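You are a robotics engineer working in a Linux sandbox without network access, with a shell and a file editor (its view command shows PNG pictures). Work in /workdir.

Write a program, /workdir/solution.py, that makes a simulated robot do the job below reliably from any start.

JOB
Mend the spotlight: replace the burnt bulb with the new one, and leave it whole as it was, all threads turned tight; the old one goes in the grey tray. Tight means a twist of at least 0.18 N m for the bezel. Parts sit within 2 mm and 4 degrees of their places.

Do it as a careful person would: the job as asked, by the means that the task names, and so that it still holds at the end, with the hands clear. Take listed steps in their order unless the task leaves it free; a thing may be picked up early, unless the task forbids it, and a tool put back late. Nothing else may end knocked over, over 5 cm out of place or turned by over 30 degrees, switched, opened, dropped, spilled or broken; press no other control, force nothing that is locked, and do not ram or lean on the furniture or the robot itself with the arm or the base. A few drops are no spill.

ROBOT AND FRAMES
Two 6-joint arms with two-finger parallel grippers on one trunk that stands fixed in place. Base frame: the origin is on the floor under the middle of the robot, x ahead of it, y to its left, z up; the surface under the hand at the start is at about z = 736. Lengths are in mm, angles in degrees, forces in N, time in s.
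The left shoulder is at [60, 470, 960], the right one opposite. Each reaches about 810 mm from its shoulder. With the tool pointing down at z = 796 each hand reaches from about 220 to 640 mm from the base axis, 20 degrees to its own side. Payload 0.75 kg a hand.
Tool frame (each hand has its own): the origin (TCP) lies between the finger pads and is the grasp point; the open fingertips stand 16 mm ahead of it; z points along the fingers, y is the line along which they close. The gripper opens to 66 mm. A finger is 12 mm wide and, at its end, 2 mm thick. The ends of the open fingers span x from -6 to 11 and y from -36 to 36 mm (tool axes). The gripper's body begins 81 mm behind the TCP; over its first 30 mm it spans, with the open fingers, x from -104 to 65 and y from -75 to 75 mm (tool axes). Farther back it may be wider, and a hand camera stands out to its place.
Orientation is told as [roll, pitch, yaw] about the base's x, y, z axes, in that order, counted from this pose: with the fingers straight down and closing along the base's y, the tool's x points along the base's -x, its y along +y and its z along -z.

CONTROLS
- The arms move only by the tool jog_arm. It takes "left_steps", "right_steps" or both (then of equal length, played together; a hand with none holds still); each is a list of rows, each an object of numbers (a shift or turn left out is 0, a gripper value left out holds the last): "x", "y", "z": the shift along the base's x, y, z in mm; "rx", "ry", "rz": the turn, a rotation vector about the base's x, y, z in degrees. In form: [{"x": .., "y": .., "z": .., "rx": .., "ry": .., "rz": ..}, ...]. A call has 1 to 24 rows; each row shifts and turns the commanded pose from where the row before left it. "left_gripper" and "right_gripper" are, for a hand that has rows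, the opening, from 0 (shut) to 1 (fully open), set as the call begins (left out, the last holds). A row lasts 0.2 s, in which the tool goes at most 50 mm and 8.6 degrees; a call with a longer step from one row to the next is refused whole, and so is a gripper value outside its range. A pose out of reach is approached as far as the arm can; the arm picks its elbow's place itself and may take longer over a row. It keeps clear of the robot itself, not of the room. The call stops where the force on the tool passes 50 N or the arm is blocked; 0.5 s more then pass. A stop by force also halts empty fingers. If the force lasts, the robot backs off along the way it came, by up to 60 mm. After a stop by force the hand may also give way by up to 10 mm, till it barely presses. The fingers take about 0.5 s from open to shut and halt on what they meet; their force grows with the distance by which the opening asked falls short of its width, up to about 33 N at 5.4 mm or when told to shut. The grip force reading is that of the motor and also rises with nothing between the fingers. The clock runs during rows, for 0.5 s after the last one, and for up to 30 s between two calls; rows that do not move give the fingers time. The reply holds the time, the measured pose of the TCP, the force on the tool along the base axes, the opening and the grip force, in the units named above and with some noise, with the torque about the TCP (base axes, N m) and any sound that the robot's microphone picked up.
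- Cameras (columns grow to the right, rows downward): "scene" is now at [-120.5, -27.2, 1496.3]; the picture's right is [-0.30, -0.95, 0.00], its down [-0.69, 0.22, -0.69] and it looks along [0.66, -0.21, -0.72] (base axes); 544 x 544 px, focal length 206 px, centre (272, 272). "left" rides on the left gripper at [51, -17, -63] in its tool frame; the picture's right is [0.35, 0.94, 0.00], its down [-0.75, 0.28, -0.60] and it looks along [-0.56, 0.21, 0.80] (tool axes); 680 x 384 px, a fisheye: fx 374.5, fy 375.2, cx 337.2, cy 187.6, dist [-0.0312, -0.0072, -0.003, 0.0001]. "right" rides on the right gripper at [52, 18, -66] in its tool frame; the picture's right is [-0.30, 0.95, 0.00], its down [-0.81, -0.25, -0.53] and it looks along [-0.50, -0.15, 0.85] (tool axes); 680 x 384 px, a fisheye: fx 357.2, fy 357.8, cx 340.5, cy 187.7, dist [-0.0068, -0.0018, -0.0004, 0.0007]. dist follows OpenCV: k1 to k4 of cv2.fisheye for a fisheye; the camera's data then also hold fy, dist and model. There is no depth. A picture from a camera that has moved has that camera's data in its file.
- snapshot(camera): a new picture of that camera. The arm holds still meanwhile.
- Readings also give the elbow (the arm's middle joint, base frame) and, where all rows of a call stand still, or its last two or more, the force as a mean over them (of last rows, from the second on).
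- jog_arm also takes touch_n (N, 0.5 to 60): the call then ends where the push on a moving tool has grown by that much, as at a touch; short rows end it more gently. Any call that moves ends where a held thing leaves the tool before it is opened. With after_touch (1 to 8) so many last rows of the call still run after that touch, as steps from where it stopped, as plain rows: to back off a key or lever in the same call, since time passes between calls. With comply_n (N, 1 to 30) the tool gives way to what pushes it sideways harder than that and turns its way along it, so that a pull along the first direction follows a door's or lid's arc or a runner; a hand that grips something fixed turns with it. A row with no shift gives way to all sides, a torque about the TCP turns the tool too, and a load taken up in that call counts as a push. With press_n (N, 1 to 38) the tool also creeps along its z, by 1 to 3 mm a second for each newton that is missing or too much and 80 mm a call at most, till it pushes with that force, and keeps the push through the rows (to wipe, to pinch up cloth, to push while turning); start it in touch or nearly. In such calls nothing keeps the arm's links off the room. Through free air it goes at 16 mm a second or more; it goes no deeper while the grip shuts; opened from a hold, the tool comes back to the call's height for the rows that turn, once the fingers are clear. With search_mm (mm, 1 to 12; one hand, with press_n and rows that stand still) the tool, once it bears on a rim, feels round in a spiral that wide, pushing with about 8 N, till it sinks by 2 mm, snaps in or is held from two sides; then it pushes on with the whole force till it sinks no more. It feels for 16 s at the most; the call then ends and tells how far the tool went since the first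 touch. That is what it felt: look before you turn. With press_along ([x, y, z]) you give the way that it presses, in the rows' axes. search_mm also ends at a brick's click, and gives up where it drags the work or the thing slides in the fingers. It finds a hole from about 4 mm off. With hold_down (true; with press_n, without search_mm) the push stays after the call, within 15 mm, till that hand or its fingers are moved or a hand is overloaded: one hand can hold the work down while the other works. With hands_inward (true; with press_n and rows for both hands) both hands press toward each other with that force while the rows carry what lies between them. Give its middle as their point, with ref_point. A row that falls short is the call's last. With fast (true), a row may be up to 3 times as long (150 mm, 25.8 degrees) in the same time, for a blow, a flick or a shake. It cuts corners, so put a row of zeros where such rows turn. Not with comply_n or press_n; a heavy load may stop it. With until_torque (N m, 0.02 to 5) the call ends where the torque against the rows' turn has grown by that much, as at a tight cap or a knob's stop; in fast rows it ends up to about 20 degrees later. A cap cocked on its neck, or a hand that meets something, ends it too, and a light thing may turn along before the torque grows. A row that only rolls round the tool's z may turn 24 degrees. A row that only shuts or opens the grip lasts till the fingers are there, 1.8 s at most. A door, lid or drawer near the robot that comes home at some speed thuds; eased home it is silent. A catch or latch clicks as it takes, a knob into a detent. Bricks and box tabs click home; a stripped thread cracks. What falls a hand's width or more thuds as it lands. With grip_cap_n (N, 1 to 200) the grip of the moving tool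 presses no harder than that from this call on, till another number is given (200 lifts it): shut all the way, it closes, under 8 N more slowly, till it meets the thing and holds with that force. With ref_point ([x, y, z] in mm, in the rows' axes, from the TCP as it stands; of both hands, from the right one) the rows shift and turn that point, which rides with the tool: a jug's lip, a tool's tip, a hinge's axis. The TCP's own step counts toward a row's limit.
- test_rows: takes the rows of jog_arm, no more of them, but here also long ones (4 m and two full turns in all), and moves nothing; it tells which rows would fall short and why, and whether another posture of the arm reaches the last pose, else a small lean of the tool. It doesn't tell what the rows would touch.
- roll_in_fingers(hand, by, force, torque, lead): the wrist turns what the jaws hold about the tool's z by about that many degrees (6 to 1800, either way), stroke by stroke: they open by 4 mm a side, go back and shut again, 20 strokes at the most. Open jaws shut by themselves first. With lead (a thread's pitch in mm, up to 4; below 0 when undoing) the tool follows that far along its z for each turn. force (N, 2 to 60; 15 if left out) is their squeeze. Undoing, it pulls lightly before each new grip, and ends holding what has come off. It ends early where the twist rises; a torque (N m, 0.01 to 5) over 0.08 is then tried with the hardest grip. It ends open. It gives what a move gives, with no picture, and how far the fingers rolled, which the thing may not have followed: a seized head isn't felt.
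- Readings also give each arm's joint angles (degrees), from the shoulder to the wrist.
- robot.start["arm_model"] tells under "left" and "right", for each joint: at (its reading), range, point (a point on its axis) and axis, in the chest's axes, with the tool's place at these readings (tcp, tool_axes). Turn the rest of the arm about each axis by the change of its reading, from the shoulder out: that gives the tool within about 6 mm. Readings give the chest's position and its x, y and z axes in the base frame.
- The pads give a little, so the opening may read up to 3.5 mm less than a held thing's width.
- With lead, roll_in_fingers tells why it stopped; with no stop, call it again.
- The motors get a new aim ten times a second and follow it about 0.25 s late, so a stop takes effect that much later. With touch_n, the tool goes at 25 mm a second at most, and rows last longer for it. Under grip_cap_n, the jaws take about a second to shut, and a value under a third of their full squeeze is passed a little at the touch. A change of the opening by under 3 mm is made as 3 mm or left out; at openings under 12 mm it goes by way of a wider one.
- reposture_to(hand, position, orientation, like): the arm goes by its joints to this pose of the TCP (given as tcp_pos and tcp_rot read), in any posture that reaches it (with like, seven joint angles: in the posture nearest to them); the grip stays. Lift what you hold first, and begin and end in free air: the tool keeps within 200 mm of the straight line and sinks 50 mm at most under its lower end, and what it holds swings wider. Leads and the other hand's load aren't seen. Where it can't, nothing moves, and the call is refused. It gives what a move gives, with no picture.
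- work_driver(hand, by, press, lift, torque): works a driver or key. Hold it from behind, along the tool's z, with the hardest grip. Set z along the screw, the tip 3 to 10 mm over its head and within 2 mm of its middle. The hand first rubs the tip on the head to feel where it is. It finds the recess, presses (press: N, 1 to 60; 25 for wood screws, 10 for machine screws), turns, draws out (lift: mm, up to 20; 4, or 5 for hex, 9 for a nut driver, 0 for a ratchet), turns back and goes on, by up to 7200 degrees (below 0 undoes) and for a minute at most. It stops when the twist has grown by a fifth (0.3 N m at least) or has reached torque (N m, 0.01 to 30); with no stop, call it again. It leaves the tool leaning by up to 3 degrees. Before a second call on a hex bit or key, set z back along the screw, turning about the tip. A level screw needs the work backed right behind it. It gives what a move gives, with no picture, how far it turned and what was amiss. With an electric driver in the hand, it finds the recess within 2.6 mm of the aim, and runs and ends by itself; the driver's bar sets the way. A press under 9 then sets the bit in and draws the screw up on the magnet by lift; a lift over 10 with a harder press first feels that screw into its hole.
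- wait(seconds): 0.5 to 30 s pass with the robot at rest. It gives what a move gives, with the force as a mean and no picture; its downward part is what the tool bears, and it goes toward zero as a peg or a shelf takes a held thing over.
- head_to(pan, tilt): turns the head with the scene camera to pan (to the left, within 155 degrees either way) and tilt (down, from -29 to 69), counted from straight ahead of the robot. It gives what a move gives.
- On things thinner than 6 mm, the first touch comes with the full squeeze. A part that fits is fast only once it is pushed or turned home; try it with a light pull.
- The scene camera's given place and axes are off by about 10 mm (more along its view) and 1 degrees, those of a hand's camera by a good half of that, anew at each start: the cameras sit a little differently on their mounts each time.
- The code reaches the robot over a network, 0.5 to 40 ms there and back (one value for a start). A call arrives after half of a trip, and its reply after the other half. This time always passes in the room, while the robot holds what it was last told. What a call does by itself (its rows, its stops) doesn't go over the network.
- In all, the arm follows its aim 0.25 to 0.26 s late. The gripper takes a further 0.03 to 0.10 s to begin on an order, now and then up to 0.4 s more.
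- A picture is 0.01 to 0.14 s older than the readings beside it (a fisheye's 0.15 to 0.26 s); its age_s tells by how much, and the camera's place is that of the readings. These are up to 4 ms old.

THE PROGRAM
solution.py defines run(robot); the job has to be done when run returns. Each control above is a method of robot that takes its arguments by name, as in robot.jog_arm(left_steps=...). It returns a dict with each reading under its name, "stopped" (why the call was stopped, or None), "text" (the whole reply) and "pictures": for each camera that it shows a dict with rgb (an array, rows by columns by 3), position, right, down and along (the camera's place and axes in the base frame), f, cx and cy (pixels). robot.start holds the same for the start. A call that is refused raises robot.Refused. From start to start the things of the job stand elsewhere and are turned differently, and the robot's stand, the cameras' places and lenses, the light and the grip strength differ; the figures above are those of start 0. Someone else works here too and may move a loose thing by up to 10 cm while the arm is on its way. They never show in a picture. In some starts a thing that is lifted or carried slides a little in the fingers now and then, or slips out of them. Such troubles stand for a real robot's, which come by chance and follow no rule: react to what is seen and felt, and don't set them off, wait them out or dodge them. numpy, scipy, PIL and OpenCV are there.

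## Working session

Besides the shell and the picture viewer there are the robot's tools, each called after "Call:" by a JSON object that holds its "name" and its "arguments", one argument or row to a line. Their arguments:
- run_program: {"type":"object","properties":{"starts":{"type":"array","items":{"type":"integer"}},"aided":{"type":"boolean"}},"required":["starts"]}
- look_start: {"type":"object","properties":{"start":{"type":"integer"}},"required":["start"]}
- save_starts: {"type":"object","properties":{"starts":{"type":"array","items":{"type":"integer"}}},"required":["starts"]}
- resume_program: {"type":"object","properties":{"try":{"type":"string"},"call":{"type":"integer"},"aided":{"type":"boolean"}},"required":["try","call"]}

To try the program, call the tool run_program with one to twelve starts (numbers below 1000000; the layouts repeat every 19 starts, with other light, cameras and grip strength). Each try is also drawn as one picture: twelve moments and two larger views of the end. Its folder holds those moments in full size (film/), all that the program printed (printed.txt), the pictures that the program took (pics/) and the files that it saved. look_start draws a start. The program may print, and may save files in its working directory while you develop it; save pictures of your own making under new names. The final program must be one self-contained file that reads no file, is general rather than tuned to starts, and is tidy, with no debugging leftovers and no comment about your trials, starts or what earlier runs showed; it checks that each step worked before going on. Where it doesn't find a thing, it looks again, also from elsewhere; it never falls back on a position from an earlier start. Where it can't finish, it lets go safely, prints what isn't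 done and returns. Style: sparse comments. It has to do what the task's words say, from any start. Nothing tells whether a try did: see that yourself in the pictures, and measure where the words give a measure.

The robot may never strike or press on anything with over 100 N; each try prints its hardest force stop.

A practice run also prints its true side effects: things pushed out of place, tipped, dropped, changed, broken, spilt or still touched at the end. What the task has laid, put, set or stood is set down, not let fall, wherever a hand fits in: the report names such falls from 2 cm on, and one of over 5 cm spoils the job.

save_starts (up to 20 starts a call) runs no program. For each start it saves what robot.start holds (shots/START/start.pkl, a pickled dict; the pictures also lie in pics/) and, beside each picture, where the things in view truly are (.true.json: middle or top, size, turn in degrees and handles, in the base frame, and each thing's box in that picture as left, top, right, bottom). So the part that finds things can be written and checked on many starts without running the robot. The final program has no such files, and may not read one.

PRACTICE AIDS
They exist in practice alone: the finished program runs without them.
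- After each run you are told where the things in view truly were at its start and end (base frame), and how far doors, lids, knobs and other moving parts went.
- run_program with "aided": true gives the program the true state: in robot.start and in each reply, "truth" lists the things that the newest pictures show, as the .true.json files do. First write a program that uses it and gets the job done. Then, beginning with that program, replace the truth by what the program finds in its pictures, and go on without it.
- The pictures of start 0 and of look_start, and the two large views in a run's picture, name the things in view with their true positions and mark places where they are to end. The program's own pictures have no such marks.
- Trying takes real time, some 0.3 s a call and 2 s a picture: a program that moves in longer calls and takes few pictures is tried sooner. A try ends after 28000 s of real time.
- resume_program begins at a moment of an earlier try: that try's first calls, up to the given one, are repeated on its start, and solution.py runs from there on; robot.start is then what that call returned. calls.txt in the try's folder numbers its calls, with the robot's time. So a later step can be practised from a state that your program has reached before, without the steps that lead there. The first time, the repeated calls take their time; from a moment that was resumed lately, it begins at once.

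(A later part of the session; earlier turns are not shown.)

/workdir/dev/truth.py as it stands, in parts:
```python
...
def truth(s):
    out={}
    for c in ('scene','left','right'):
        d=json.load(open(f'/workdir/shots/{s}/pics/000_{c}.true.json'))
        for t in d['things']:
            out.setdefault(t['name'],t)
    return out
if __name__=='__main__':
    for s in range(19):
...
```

View /workdir/dev/m.png

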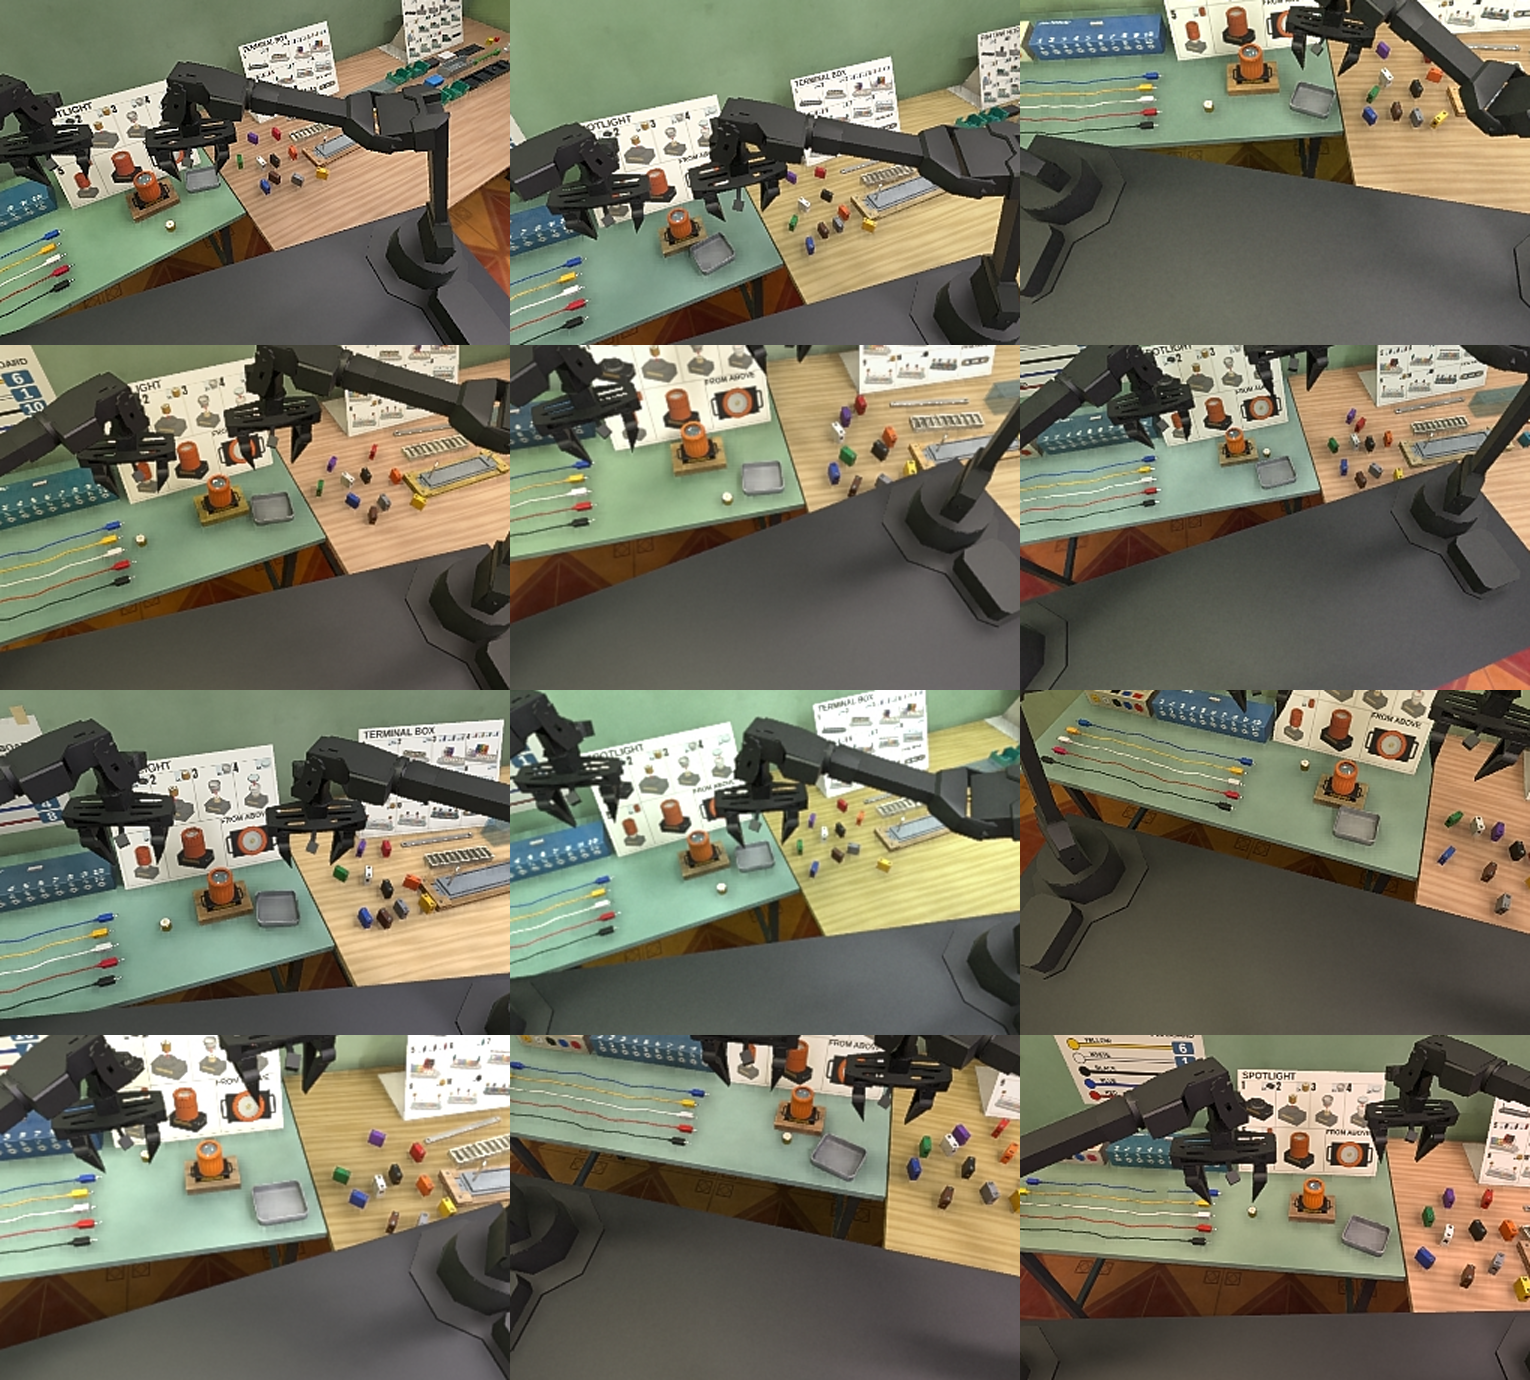

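```bash
cd /workdir; python3 -c "
import cv2,numpy as np
ims=[cv2.imread(f'shots/{s}/pics/000_{c}.png')[::-1,::-1] for s,c in [(0,'left'),(2,'right'),(4,'left'),(6,'left'),(10,'left'),(10,'right'),(16,'left'),(13,'left')]]
cv2.imwrite('dev/m.png',np.vstack([np.hstack(ims[i*2:i*2+2]) for i in range(4)]))
"
```

```text
(no output)
```

View /workdir/dev/m.png

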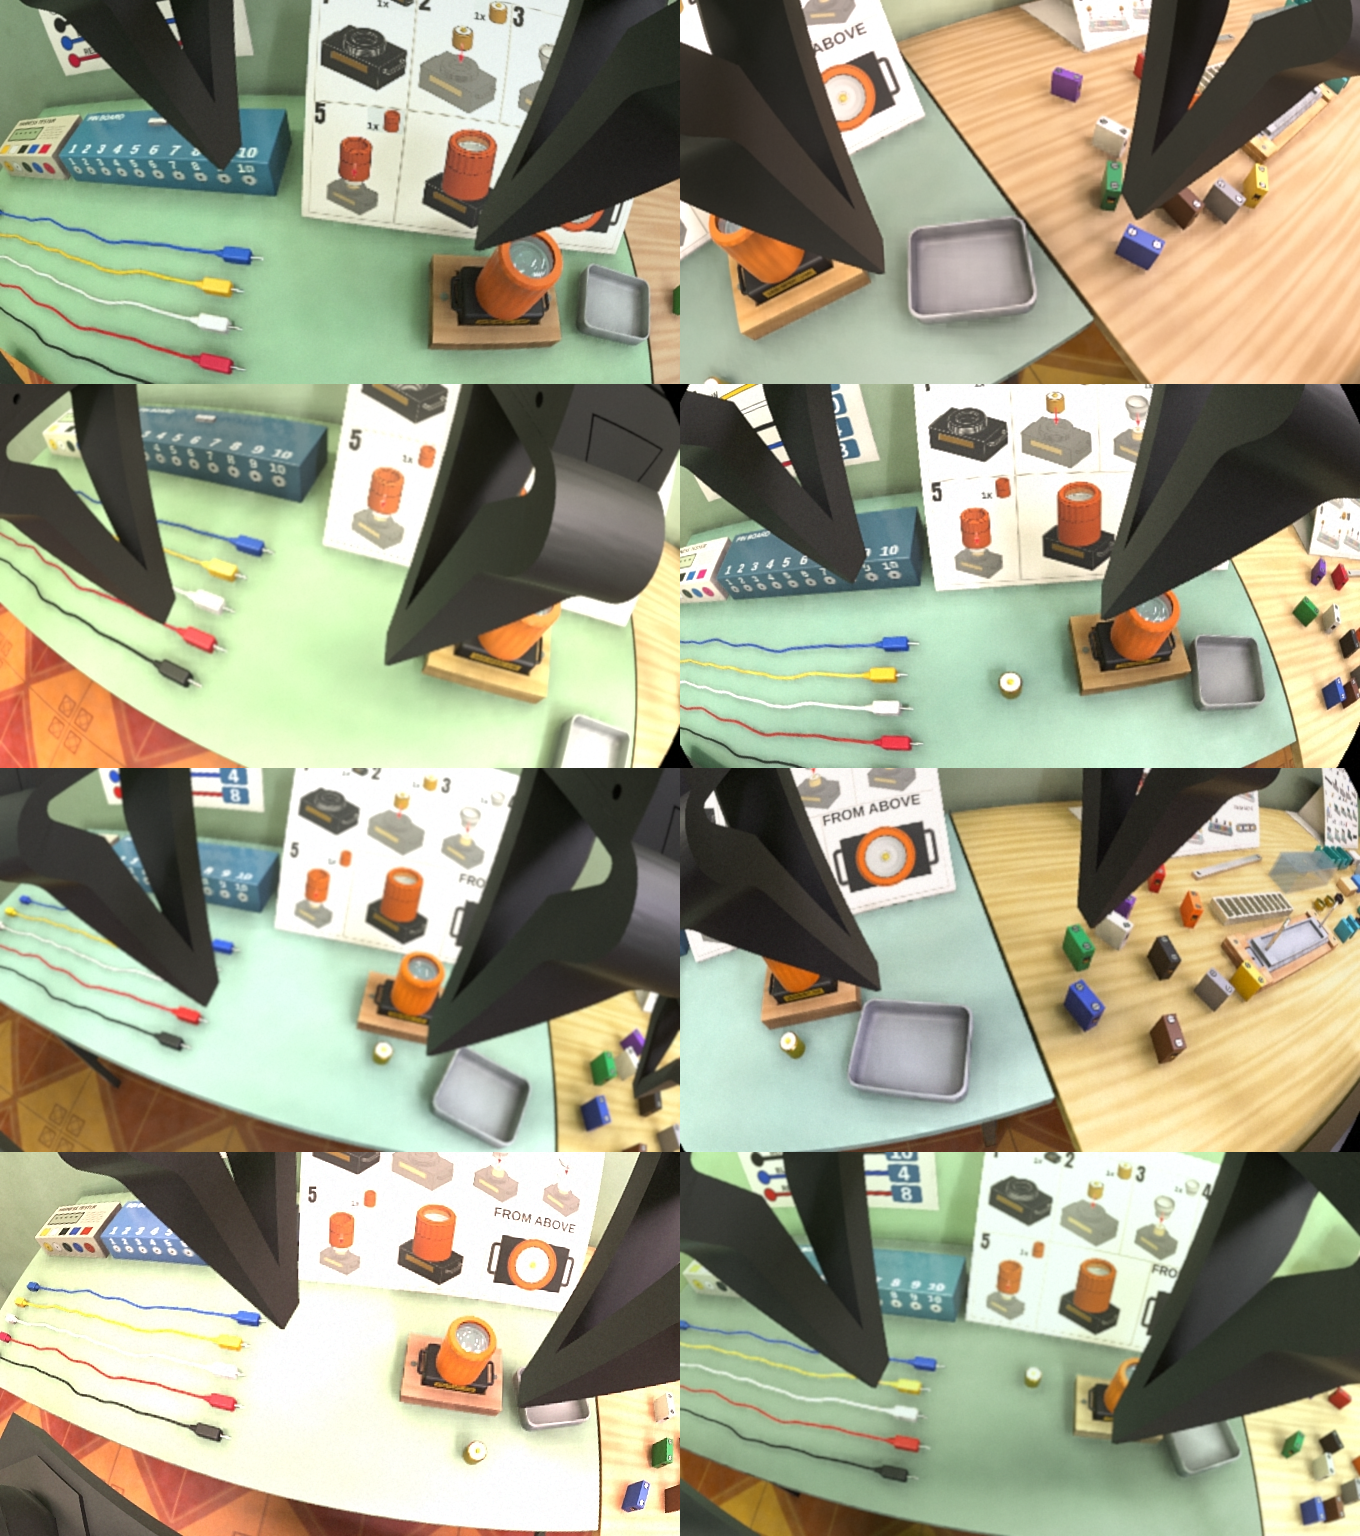

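```bash
cd /workdir; cat > dev/lib0.py <<'E'
import numpy as np, cv2, pickle, json
from scipy.spatial.transform import Rotation as Rot
np.set_printoptions(precision=2, suppress=True, linewidth=200)
R0 = np.diag([-1., 1., -1.])
def rpy2R(rpy): return Rot.from_euler('xyz', rpy, degrees=True).as_matrix() @ R0
def R2rpy(R): return Rot.from_matrix(R @ R0).as_euler('xyz', degrees=True)
def rv(v): return Rot.from_rotvec(np.asarray(v, float), degrees=True).as_matrix()
def unrv(R): return Rot.from_matrix(R).as_rotvec(degrees=True)
NAMES=['lamp body','bezel','lens','reflector','new bulb','burnt bulb','scrap tray']
class Bot:
    def __init__(s, robot):
        s.r = robot; s.last = robot.start; s.log=[]; s.truth={}
        s.note(robot.start,'start',{})
        s.cmd = {h: s.pose(h) for h in ('left','right')}
    def note(s, rep, name, kw):
        s.last = {**s.last, **rep}
        tr = rep.get('truth') or []
        if isinstance(tr, dict): tr = tr.get('things', [])
        for t in tr: s.truth[t['name']] = t
        s.log.append((name, kw, rep))
    def call(s, name, **kw):
        rep = getattr(s.r, name)(**kw); s.note(rep, name, kw); return rep
    def save(s):
        pickle.dump(s.log, open('log.pkl','wb'))
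    def pose(s, h): return np.array(s.last[h+'_tcp_pos']), rpy2R(s.last[h+'_tcp_rot'])
    def show(s,h,tag=''):
        l=s.last
        print(tag,'t',l['t'],h,l[h+'_tcp_pos'],l[h+'_tcp_rot'],'F',l[h+'_ft_force'],'T',l[h+'_ft_torque'],'w',l[h+'_width'],l[h+'_grasp_force'],'q',l[h+'_joint angles'],'stop',l['stopped'])
    def tr(s,*names):
        for n in names or NAMES:
            if n in s.truth:
                t=s.truth[n]; print('    ',n,{k:v for k,v in t.items() if k not in('name','box')})
    def move(s, h, p=None, R=None, grip=None, step=40, rstep=8, hold=0, **kw):
        p0, Rr = s.pose(h)
        d = np.zeros(3) if p is None else np.asarray(p,float) - p0
        w = np.zeros(3) if R is None else unrv(R @ Rr.T)
        return s.rel(h,d,w,grip,step,rstep,hold,**kw)
    def rel(s,h,d=(0,0,0),w=(0,0,0),grip=None,step=40,rstep=8,hold=0,**kw):
        d=np.asarray(d,float); w=np.asarray(w,float)
        n = max(1, int(np.ceil(max(np.linalg.norm(d)/step, np.linalg.norm(w)/rstep))))
        rows = [dict(zip(('x','y','z','rx','ry','rz'), map(float, np.r_[d,w]/n)))]*n + [{'x':0.}]*hold
        while rows:
            a = {h+'_steps': rows[:24], **kw}; rows = rows[24:]
            if grip is not None: a[h+'_gripper'] = grip
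            rep = s.call('jog_arm', **a)
            if rep['stopped']: break
        return rep
    def snap(s, cam):
        return s.call('snapshot', camera=cam)['pictures'][cam]
def run(robot):
    b = Bot(robot)
    try: main(b)
    finally: b.save()
E
cat > dev/e1.py <<'E'
def main(b):
    print(b.last.get('truth'))
    L=np.array(b.truth['bezel']['centre'])
    r=b.move('right',[330,-200,1050],rpy2R([0,0,0])); print(r['text']); print(r.keys(), r['pictures'].keys())
    b.move('left',[440,100,960],rpy2R([0,-15,-10])); b.show('left')
    r=b.call('snapshot',camera='left'); print(r['text']); print(r.keys())
    b.move('left',[520,110,950],rpy2R([0,-40,-10])); b.show('left'); b.snap('left')
    b.move('left',[530,40,950],rpy2R([0,-40,-10])); b.show('left'); b.snap('left')
    b.move('left',[L[0],L[1],930],rpy2R([0,0,0])); b.show('left'); b.snap('left')
    b.rel('left'); b.show('left')
    b.rel('left'); b.show('left')
    b.move('left',[L[0],L[1],880],rpy2R([0,0,0])); b.show('left'); b.snap('left')
    for d in ([1,0,0],[1,0,0],[1,0,0],[1,0,0],[-1,0,0],[-1,0,0],[-1,0,0],[-1,0,0],[0,2,0],[0,2,0],[0,-2,0],[0,-2,0],[0,0,2],[0,0,2],[0,0,2],[0,0,2],[0,0,-2],[0,0,-2],[0,0,-2],[0,0,-2]):
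        b.rel('left',d); b.show('left',str(d))
    b.rel('left',grip=0.5,hold=3); b.show('left'); b.snap('left')
    b.rel('left',grip=0,hold=3); b.show('left'); b.snap('left')
    b.call('head_to',pan=10,tilt=48); b.snap('scene')
    b.move('right',[380,-40,830],rpy2R([0,0,70])); b.show('right'); b.snap('right')
    b.tr()
E
cat dev/lib0.py dev/e1.py > solution.py
```

```text
(no output)
```

Call:
{"name": "run_program", "arguments": {
  "starts": [0],
  "aided": true
}}

```text
start 0: the program ran to its end; ended at 31 s after 41 calls; force stops 0; side effects: the hand isn't clear of sl lens; picture: runs/002_start0/film.png
truly, at the start (base frame, mm): new bulb middle [372.0, 52.0, 750.0], turned -159.0 degrees; reflector middle [479.0, 91.0, 813.0], turned -76.0 degrees; lens middle [479.0, 91.0, 834.0], turned -76.0 degrees; bezel middle [479.0, 91.0, 811.0], turned -76.0 degrees; grey tray top [508.0, -63.0, 740.0], turned -92.0 degrees; lamp body middle [479.0, 91.0, 766.0], turned -76.0 degrees; red plug middle [332.0, 324.0, 743.0], turned -76.0 degrees; black plug middle [292.0, 319.0, 743.0], turned -76.0 degrees; white plug middle [368.0, 345.0, 743.0], turned -76.0 degrees; yellow plug middle [406.0, 361.0, 743.0], turned -76.0 degrees; blue plug middle [447.0, 359.0, 743.0], turned -76.0 degrees; lamp leaflet middle [642.0, 138.0, 860.0], turned -80.0 degrees; terminal block middle [415.0, -238.0, 754.0], turned -76.0 degrees; scrap tray middle [508.0, -63.0, 748.0], turned -92.0 degrees; terminal block middle [440.0, -277.0, 754.0], turned -58.0 degrees; terminal block middle [539.0, -192.0, 754.0], turned -98.0 degrees
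truly, at the end (base frame, mm): new bulb middle [372.0, 52.0, 750.0], turned -159.0 degrees; reflector middle [479.0, 92.0, 813.0], turned -76.0 degrees; lens middle [479.0, 92.0, 834.0], turned -76.0 degrees; bezel middle [479.0, 92.0, 811.0], turned -76.0 degrees; burnt bulb middle [479.0, 92.0, 793.0], turned -76.0 degrees; grey tray top [508.0, -63.0, 740.0], turned -92.0 degrees; lamp body middle [479.0, 92.0, 766.0], turned -76.0 degrees; scrap tray middle [508.0, -63.0, 748.0], turned -92.0 degrees; lamp leaflet middle [642.0, 138.0, 860.0], turned -80.0 degrees; terminal block middle [415.0, -238.0, 754.0], turned -76.0 degrees; terminal block middle [539.0, -192.0, 754.0], turned -98.0 degrees; terminal block middle [440.0, -277.0, 754.0], turned -58.0 degrees; terminal block middle [510.0, -254.0, 754.0], turned -75.0 degrees; blue plug middle [447.0, 359.0, 743.0], turned -76.0 degrees; red plug middle [332.0, 324.0, 743.0], turned -76.0 degrees; white plug middle [368.0, 345.0, 743.0], turned -76.0 degrees
7, 0.3] F [-6.0, 5.5, -7.2] T [-0.3, -0.24, -0.02] w 66.0 0.1 q [41.8, 50.6, 0.0, 47.1, 0.2, 84.5, 42.1] stop None
[0, 0, 2] t 20.4 left [476.4, 96.5, 866.4] [1.4, 1.8, 0.4] F [-5.8, 5.9, -7.7] T [-0.24, -0.26, 0.01] w 66.0 0.0 q [41.8, 50.6, 0.0, 46.8, 0.2, 84.9, 42.1] stop None
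[0, 0, 2] t 21.1 left [476.3, 96.7, 867.5] [1.5, 1.8, 0.4] F [-4.6, 4.0, -7.1] T [-0.25, -0.21, -0.01] w 66.0 0.1 q [41.8, 50.6, 0.0, 46.6, 0.2, 85.2, 42.1] stop None
[0, 0, -2] t 21.9 left [476.3, 96.7, 867.6] [1.5, 1.8, 0.4] F [7.7, -6.6, -4.1] T [0.1, 0.14, 0.04] w 66.0 0.1 q [41.8, 50.6, 0.0, 46.6, 0.2, 85.2, 42.1] stop None
[0, 0, -2] t 22.6 left [476.3, 96.6, 867.6] [1.4, 1.8, 0.4] F [-3.7, 3.9, -4.7] T [0.13, 0.18, 0.02] w 66.0 0.0 q [41.8, 50.6, 0.0, 46.6, 0.2, 85.2, 42.1] stop None
[0, 0, -2] t 23.4 left [477.5, 95.5, 867.4] [1.1, 1.4, 0.4] F [20.8, -18.2, 0.9] T [0.16, 0.24, -0.01] w 66.0 0.0 q [41.8, 50.6, 0.0, 46.6, 0.2, 84.6, 42.1] stop None
[0, 0, -2] t 24.1 left [477.3, 95.4, 865.3] [1.1, 1.4, 0.4] F [22.0, -18.6, 1.0] T [0.18, 0.25, 0.01] w 66.0 0.1 q [41.8, 50.6, 0.0, 47.0, 0.2, 84.2, 42.1] stop None
 t 25.6 left [477.2, 95.7, 863.5] [1.1, 1.4, 0.4] F [22.2, -18.8, 0.8] T [0.14, 0.26, -0.02] w 33.0 0.0 q [41.8, 50.6, 0.0, 47.3, 0.2, 83.9, 42.1] stop None
 t 27.2 left [477.3, 95.8, 863.5] [1.1, 1.4, 0.3] F [6.8, -5.8, -3.9] T [-0.2, -0.09, 0.03] w 0.0 25.5 q [41.8, 50.6, 0.0, 47.3, 0.1, 83.9, 42.1] stop None
 t 31.0 right [376.1, -48.6, 837.7] [1.7, -0.1, 69.4] F [-13.4, -18.2, 0.8] T [-0.13, 0.18, -0.05] w 66.0 0.1 q [52.5, 42.5, 0.0, 67.7, 1.8, 70.2, -17.6] stop None
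     lamp body {'centre': [479.0, 92.0, 766.0], 'size': [104.0, 54.0, 43.0], 'yaw': -76.0, 'tilt': 0, 'foot_top_z': [745.0, 788.0]}
     bezel {'centre': [479.0, 92.0, 811.0], 'size': [59.0, 59.0, 68.0], 'yaw': -76.0, 'tilt': 0, 'foot_top_z': [777.0, 845.0]}
     lens {'centre': [479.0, 92.0, 834.0], 'size': [47.0, 47.0, 19.0], 'yaw': -76.0, 'tilt': 0, 'foot_top_z': [824.0, 843.0]}
     reflector {'centre': [479.0, 92.0, 813.0], 'size': [47.0, 47.0, 34.0], 'yaw': -76.0, 'tilt': 0, 'foot_top_z': [796.0, 831.0]}
     new bulb {'centre': [372.0, 52.0, 750.0], 'size': [26.0, 26.0, 27.0], 'yaw': -159.0, 'tilt': 0, 'foot_top_z': [736.0, 763.0]}
     burnt bulb {'centre': [479.0, 92.0, 793.0], 'size': [26.0, 26.0, 27.0], 'yaw': -76.0, 'tilt': 0, 'foot_top_z': [779.0, 806.0]}
     scrap tray {'centre': [508.0, -63.0, 748.0], 'size': [103.0, 80.0, 24.0], 'yaw': -92.0, 'tilt': 0, 'foot_top_z': [736.0, 760.0]}
```

```bash
cd /workdir; ls runs/002_start0 runs/002_start0/*/ | head -120 | tr '\n' ' '; cut -c1-260 runs/002_start0/printed.txt; head -c 1500 runs/002_start0/calls.txt
```

```text
runs/002_start0: calls.txt film film.png log.pkl pics printed.txt solution.py  runs/002_start0/film/: 00_0s.png 01_5s.png 02_5s.png 03_10s.png 04_15s.png 05_15s.png 06_20s.png 07_20s.png 08_26s.png 09_29s.png 10_29s.png 11_31s.png  runs/002_start0/pics/: 000_left.json 000_left.png 000_right.json 000_right.png 000_scene.json 000_scene.png 003_left.json 003_left.png 005_left.json 005_left.png 008_left.json 008_left.png 010_left.json 010_left.png 014_left.json 014_left.png 040_left.json 040_left.png 042_left.json 042_left.png 044_scene.json 044_scene.png 046_right.json 046_right.png [{'name': 'new bulb', 'centre': [372.0, 52.0, 750.0], 'size': [26.0, 26.0, 27.0], 'yaw': -159.0, 'tilt': 0, 'foot_top_z':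 [736.0, 763.0]}, {'name': 'reflector', 'centre': [479.0, 91.0, 813.0], 'size': [47.0, 47.0, 34.0], 'yaw': -76.0, 'tilt': 0, 'foot_top_z': 
t: 1.4
left_tcp_pos: [366.9, 201.0, 1028.0]
left_tcp_rot: [0.6, 0.6, 0.0]
left_ft_force: [-1.6, 0.0, -1.2]
left_ft_torque: [-0.07, -0.15, 0.02]
left_width: 66.0
left_grasp_force: 0.1
left_joint angles: [41.3, 10.2, 0.0, 83.1, 0.0, 87.6, 41.2]
left_elbow: [144.1, 395.8, 1245.3]
right_tcp_pos: [330.3, -197.4, 1048.2]
right_tcp_rot: [-0.6, 0.9, -0.3]
right_ft_force: [13.3, 13.9, 7.4]
right_ft_torque: [-0.35, 0.18, -0.03]
right_width: 66.0
right_grasp_force: 0.1
right_joint angles: [45.1, 5.4, 0.0, 85.5, 0.2, 90.1, 45.4]
right_elbow: [122.1, -407.9, 1253.0]
right joints allow a turn about the tool's z of: [130.0, -220.0]
chest position: [-0.1, -0.2, 960.0]
chest axes: [[1.0, 0.0, 0.0], [0.0, 1.0, 0.0], [0.0, 0.0, 1.0]]
head pan, tilt: [-17.5, 46.3]
dict_keys(['stopped', 'text', 't', 'left_tcp_pos', 'left_tcp_rot', 'left_ft_force', 'left_ft_torque', 'left_width', 'left_grasp_force', 'left_joint angles', 'left_elbow', 'right_tcp_pos', 'right_tcp_rot', 'right_ft_force', 'right_ft_torque', 'right_width', 'ri
 t 2.7 left [437.3, 104.8, 960.6] [-0.2, -14.5, -9.7] F [-12.1, 15.1, -2.9] T [0.15, 0.25, 0.07] w 66.0 0.1 q [47.3, 26.7, 0.0, 72.3, -9.2, 69.5, 39.9] stop None
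taken
dict_keys(['stopped', 'text', 'taken', 'truth', 'pictures'])
 t 4.1 left [520.5, 104.7, 953.5] [-0.4, -40.4, -10.3] F [2.0, -3.4, 6.0] T [0.11, 0.2, 0.1] w 66.0 0.0 q [45.6, 27.5, 0.0, 80.5, -33.4, 42.1, 54.4] stop None
 t 5.0 left [530.6, 45.2, 942.7] [0.6, -40.1, -10.4] F [-14.6, 17.2, -2.4] T [-0.09, -0.18, -0.11] w 66.0 0.1 q [49.6, 39.3, 0.0, 62.1, -32.4, 50.6, 53.9] stop None
 t 6.8 left [479.8, 85.2, 931.5] [0.5, -0.6, -0.1] F [-22.4, 20.9, -5.9] T [-0.08, -0.25, 0.01] w 66.0 0.0 q [42.8, 51.0, 0.0, 33.5, -0.7, 95.4, 42.5] stop None
 t 7.6 left [479.3, 85.1, 931.7] [0.4, -0.4, -0.2] F [-16.5, 16.2, -3.9] T [-0.15, -0.22, -0.01] w 66.0 0.1 q [42.8, 51.1, 0.0, 33.3, -0.5, 95.7, 42.5] stop None
 t 8.3 left [479.3, 85.1, 931.7] [0.4, -0.4, -0.2] F [-16.3, 14.8, -4.2] T [-0.11, -0.21, -0.03] w 66.0 0.1 q [42.8, 51.1, 0.0, 33.3, -0.5, 95.7, 42.5] stop None
 t 9.3 left [477.0, 92.0, 865.4] [1.2, 1.3, 0.3] F [19.7, -20.1, 1.1] T [0.22, 0.18, 0.02] w 66.0 0.0 q [42.2, 51.3, 0.0, 45.6, 0.0, 84.9, 42.5] stop None
[1, 0, 0] t 10.1 left [477.3, 92.6, 864.2] [1.2, 1.3, 0.3] F [20.9, -20.2, 0.5] T [0.3, 0.19, 0.02] w 66.0 0.1 q [42.1, 51.3, 0.0, 45.9, 0.0, 84.7, 42.4] stop None
[1, 0, 0] t 10.8 left [478.3, 93.8, 863.9] [1.2, 1.4, 0.3] F [2.9, -3.3, -3.9] T [-0.05, -0.19, 0.04] w 66.0 0.1 q [42.0, 51.3, 0.0, 45.9, 0.1, 84.7, 42.2] stop None
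[1, 0, 0] t 11.5 left [479.3, 94.1, 866.2] [1.1, 1.3, 0.3] F [-11.3, 9.0, -5.4] T [-0.14, -0.3, 0.02] w 66.0 0.0 q [41.9, 51.3, 0.0, 45.5, 0.1, 85.0, 42.2] stop None
[1, 0, 0] t 12.3 left [479.7, 94.6, 866.3] [1.1, 1.3, 0.3] F [-6.3, 5.6, -5.5] T [-0.16, -0.26, 0.04] w 66.0 0.0 q [41.8, 51.3, 0.0, 45.5, 0.1, 85.0, 42.1] stop None
[-1, 0, 0] t 13.0 left [479.8, 94.6, 866.3] [1.1, 1.3, 0.3] F [4.6, -3.9, -2.0] T [0.07, -0.06, 0.04] w 66.0 0.0 q [41.8, 51.3, 0.0, 45.5, 0.1, 85.0, 42.1] stop None
[-1, 0, 0] t 13.8 left [479.8, 94.6, 865.9] [1.1, 1.3, 0.3] F [21.2, -19.4, 0.6] T [0.28, 0.23, 0.02] w 66.0 0.1 q [41.8, 51.3, 0.0, 45.6, 0.1, 84.9, 42.1] stop None
[-1, 0, 0] t 14.5 left [479.4, 94.7, 864.9] [1.1, 1.3, 0.3] F [22.2, -19.7, 0.3] T [0.26, 0.19, -0.01] w 66.0 0.1 q [41.8, 51.3, 0.0, 45.7, 0.1, 84.8, 42.1] stop None
[-1, 0, 0] t 15.2 left [478.7, 95.5, 862.4] [1.3, 1.5, 0.3] F [24.0, -20.3, -0.6] T [0.27, 0.17, -0.05] w 66.0 0.0 q [41.8, 51.3, 0.0, 46.2, 0.1, 84.5, 42.1] stop None
[0, 2, 0] t 16.0 left [477.2, 96.4, 861.0] [1.2, 1.5, 0.4] F [23.2, -22.8, 0.2] T [0.24, 0.18, 0.02] w 66.0 0.1 q [41.8, 50.8, 0.0, 47.4, 0.1, 83.8, 42.1] stop None
[0, 2, 0] t 16.7 left [476.9, 96.5, 861.1] [1.2, 1.5, 0.4] F [23.2, -21.7, -0.5] T [0.27, 0.2, 0.02] w 66.0 0.2 q [41.8, 50.7, 0.0, 47.6, 0.2, 83.7, 42.1] stop None
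[0, -2, 0] t 17.5 left [476.8, 96.6, 861.3] [1.2, 1.5, 0.4] F [13.6, -12.3, -3.7] T [-0.13, -0.21, 0.01] w 66.0 0.0 q [41.8, 50.6, 0.0, 47.7, 0.2, 83.7, 42.1] stop None
[0, -2, 0] t 18.2 left [476.2, 96.5, 861.4] [1.3, 1.6, 0.3] F [-4.2, 4.3, -6.0] T [-0.19, -0.31, 0.01] w 66.0 0.0 q [41.8, 50.6, 0.0, 47.7, 0.2, 83.8, 42.1] stop None
[0, 0, 2] t 18.9 left [476.2, 96.5, 863.3] [1.3, 1.7, 0.3] F [-5.3, 5.6, -7.0] T [-0.24, -0.21, -0.01] w 66.0 0.0 q [41.8, 50.6, 0.0, 47.4, 0.2, 84.2, 42.1] stop None
[0, 0, 2] t 19.7 left [476.1, 96.5, 864.7] [1.3, 1.7, 0.3] F [-6.0, 5.5, -7.2] T [-0.3, -0.24, -0.02] w 66.0 0.1 q [41.8, 50.6, 0.0, 47.1, 0.2, 84.5, 42.1] stop None
[0, 0, 2] t 20.4 left [476.4, 96.5, 866.4] [1.4, 1.8, 0.4] F [-5.8, 5.9, -7.7] T [-0.24, -0.26, 0.01] w 66.0 0.0 q [41.8, 50.6, 0.0, 46.8, 0.2, 84.9, 42.1] stop None
[0, 0, 2] t 21.1 left [476.3, 96.7, 867.5] [1.5, 1.8, 0.4] F [-4.6, 4.0, -7.1] T [-0.25, -0.21, -0.01] w 66.0 0.1 q [41.8, 50.6, 0.0, 46.6, 0.2, 85.2, 42.1] stop None
[0, 0, -2] t 21.9 left [476.3, 96.7, 867.6] [1.5, 1.8, 0.4] F [7.7, -6.6, -4.1] T [0.1, 0.14, 0.04] w 66.0 0.1 q [41.8, 50.6, 0.0, 46.6, 0.2, 85.2, 42.1] stop None
[0, 0, -2] t 22.6 left [476.3, 96.6, 867.6] [1.4, 1.8, 0.4] F [-3.7, 3.9, -4.7] T [0.13, 0.18, 0.02] w 66.0 0.0 q [41.8, 50.6, 0.0, 46.6, 0.2, 85.2, 42.1] stop None
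[0, 0, -2] t 23.4 left [477.5, 95.5, 867.4] [1.1, 1.4, 0.4] F [20.8, -18.2, 0.9] T [0.16, 0.24, -0.01] w 66.0 0.0 q [41.8, 50.6, 0.0, 46.6, 0.2, 84.6, 42.1] stop None
[0, 0, -2] t 24.1 left [477.3, 95.4, 865.3] [1.1, 1.4, 0.4] F [22.0, -18.6, 1.0] T [0.18, 0.25, 0.01] w 66.0 0.1 q [41.8, 50.6, 0.0, 47.0, 0.2, 84.2, 42.1] stop None
 t 25.6 left [477.2, 95.7, 863.5] [1.1, 1.4, 0.4] F [22.2, -18.8, 0.8] T [0.14, 0.26, -0.02] w 33.0 0.0 q [41.8, 50.6, 0.0, 47.3, 0.2, 83.9, 42.1] stop None
 t 27.2 left [477.3, 95.8, 863.5] [1.1, 1.4, 0.3] F [6.8, -5.8, -3.9] T [-0.2, -0.09, 0.03] w 0.0 25.5 q [41.8, 50.6, 0.0, 47.3, 0.1, 83.9, 42.1] stop None
 t 31.0 right [376.1, -48.6, 837.7] [1.7, -0.1, 69.4] F [-13.4, -18.2, 0.8] T [-0.13, 0.18, -0.05] w 66.0 0.1 q [52.5, 42.5, 0.0, 67.7, 1.8, 70.2, -17.6] stop None
     lamp body {'centre': [479.0, 92.0, 766.0], 'size': [104.0, 54.0, 43.0], 'yaw': -76.0, 'tilt': 0, 'foot_top_z': [745.0, 788.0]}
     bezel {'centre': [479.0, 92.0, 811.0], 'size': [59.0, 59.0, 68.0], 'yaw': -76.0, 'tilt': 0, 'foot_top_z': [777.0, 845.0]}
     lens {'centre': [479.0, 92.0, 834.0], 'size': [47.0, 47.0, 19.0], 'yaw': -76.0, 'tilt': 0, 'foot_top_z': [824.0, 843.0]}
     reflector {'centre': [479.0, 92.0, 813.0], 'size': [47.0, 47.0, 34.0], 'yaw': -76.0, 'tilt': 0, 'foot_top_z': [796.0, 831.0]}
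     new bulb {'centre': [372.0, 52.0, 750.0], 'size': [26.0, 26.0, 27.0], 'yaw': -159.0, 'tilt': 0, 'foot_top_z': [736.0, 763.0]}
     burnt bulb {'centre': [479.0, 92.0, 793.0], 'size': [26.0, 26.0, 27.0], 'yaw': -76.0, 'tilt': 0, 'foot_top_z': [779.0, 806.0]}
     scrap tray {'centre': [508.0, -63.0, 748.0], 'size': [103.0, 80.0, 24.0], 'yaw': -92.0, 'tilt': 0, 'foot_top_z': [736.0, 760.0]}
1 1.4 s jog_arm
2 2.7 s jog_arm
3 2.7 s snapshot
4 4.1 s jog_arm
5 4.1 s snapshot
6 5.0 s jog_arm
7 5.1 s snapshot
8 6.8 s jog_arm
9 6.9 s snapshot
10 7.6 s jog_arm
11 8.3 s jog_arm
12 9.3 s jog_arm
13 9.3 s snapshot
14 10.1 s jog_arm
15 10.8 s jog_arm
16 11.5 s jog_arm
17 12.3 s jog_arm
18 13.0 s jog_arm
19 13.8 s jog_arm
20 14.5 s jog_arm
21 15.2 s jog_arm
22 16.0 s jog_arm
23 16.7 s jog_arm
24 17.5 s jog_arm
25 18.2 s jog_arm
26 18.9 s jog_arm
27 19.7 s jog_arm
28 20.4 s jog_arm
29 21.1 s jog_arm
30 21.9 s jog_arm
31 22.6 s jog_arm
32 23.4 s jog_arm
33 24.1 s jog_arm
34 25.6 s jog_arm
35 25.7 s snapshot
36 27.2 s jog_arm
37 27.2 s snapshot
38 28.6 s head_to
39 28.6 s snapshot
40 31.0 s jog_arm
41 31.0 s snapshot
```

View /workdir/runs/002_start0/film.png

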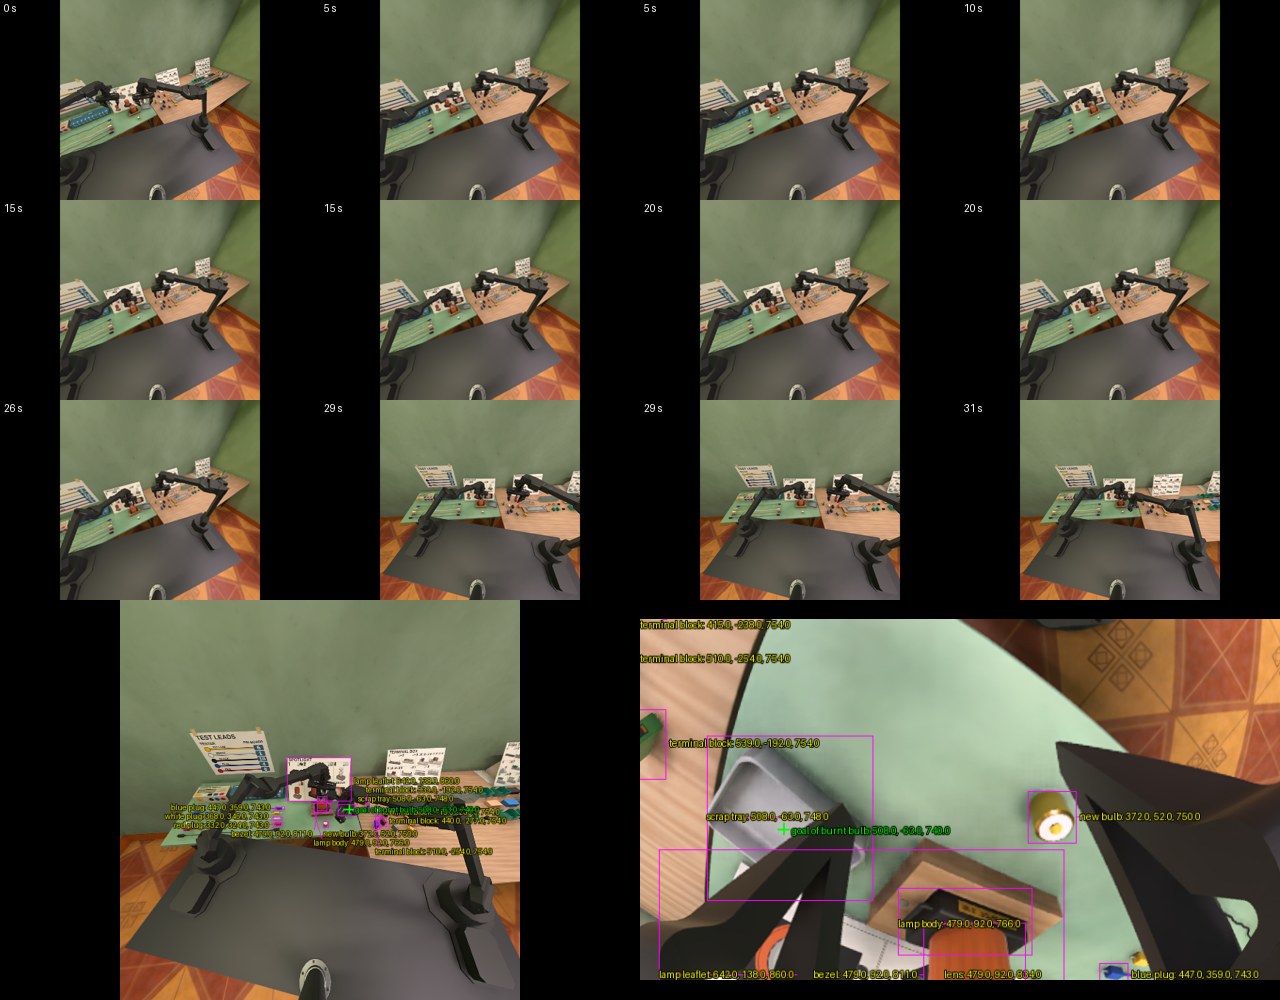

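```bash
cd /workdir; cat > dev/mont.py <<'E'
import sys,cv2,numpy as np,glob,os
def mont(files,cols=2,scale=1.0,out='/workdir/dev/m.png',flip=True):
    ims=[]
    for f in files:
        im=cv2.imread(f) if isinstance(f,str) else f
        if flip and im.shape[:2]==(384,680): im=im[::-1,::-1].copy()
        im=cv2.resize(im,None,fx=scale,fy=scale,interpolation=cv2.INTER_CUBIC if scale>1 else cv2.INTER_AREA)
        if isinstance(f,str): cv2.putText(im,f.replace('runs/','').replace('pics/','')[-40:],(3,14),0,0.45,(0,255,255),1)
        ims.append(im)
    H=max(i.shape[0] for i in ims);W=max(i.shape[1] for i in ims)
    rows=-(-len(ims)//cols); M=np.zeros((rows*H,cols*W,3),np.uint8)
    for k,i in enumerate(ims): M[k//cols*H:k//cols*H+i.shape[0],k%cols*W:k%cols*W+i.shape[1]]=i
    cv2.imwrite(out,M)
if __name__=='__main__':
    mont(sys.argv[3:],int(sys.argv[1]),float(sys.argv[2]))
E
python3 dev/mont.py 2 1 runs/002_start0/pics/0{03,05,08,10,14,40,42}_left.png runs/002_start0/pics/046_right.png
```

```text
(no output)
```

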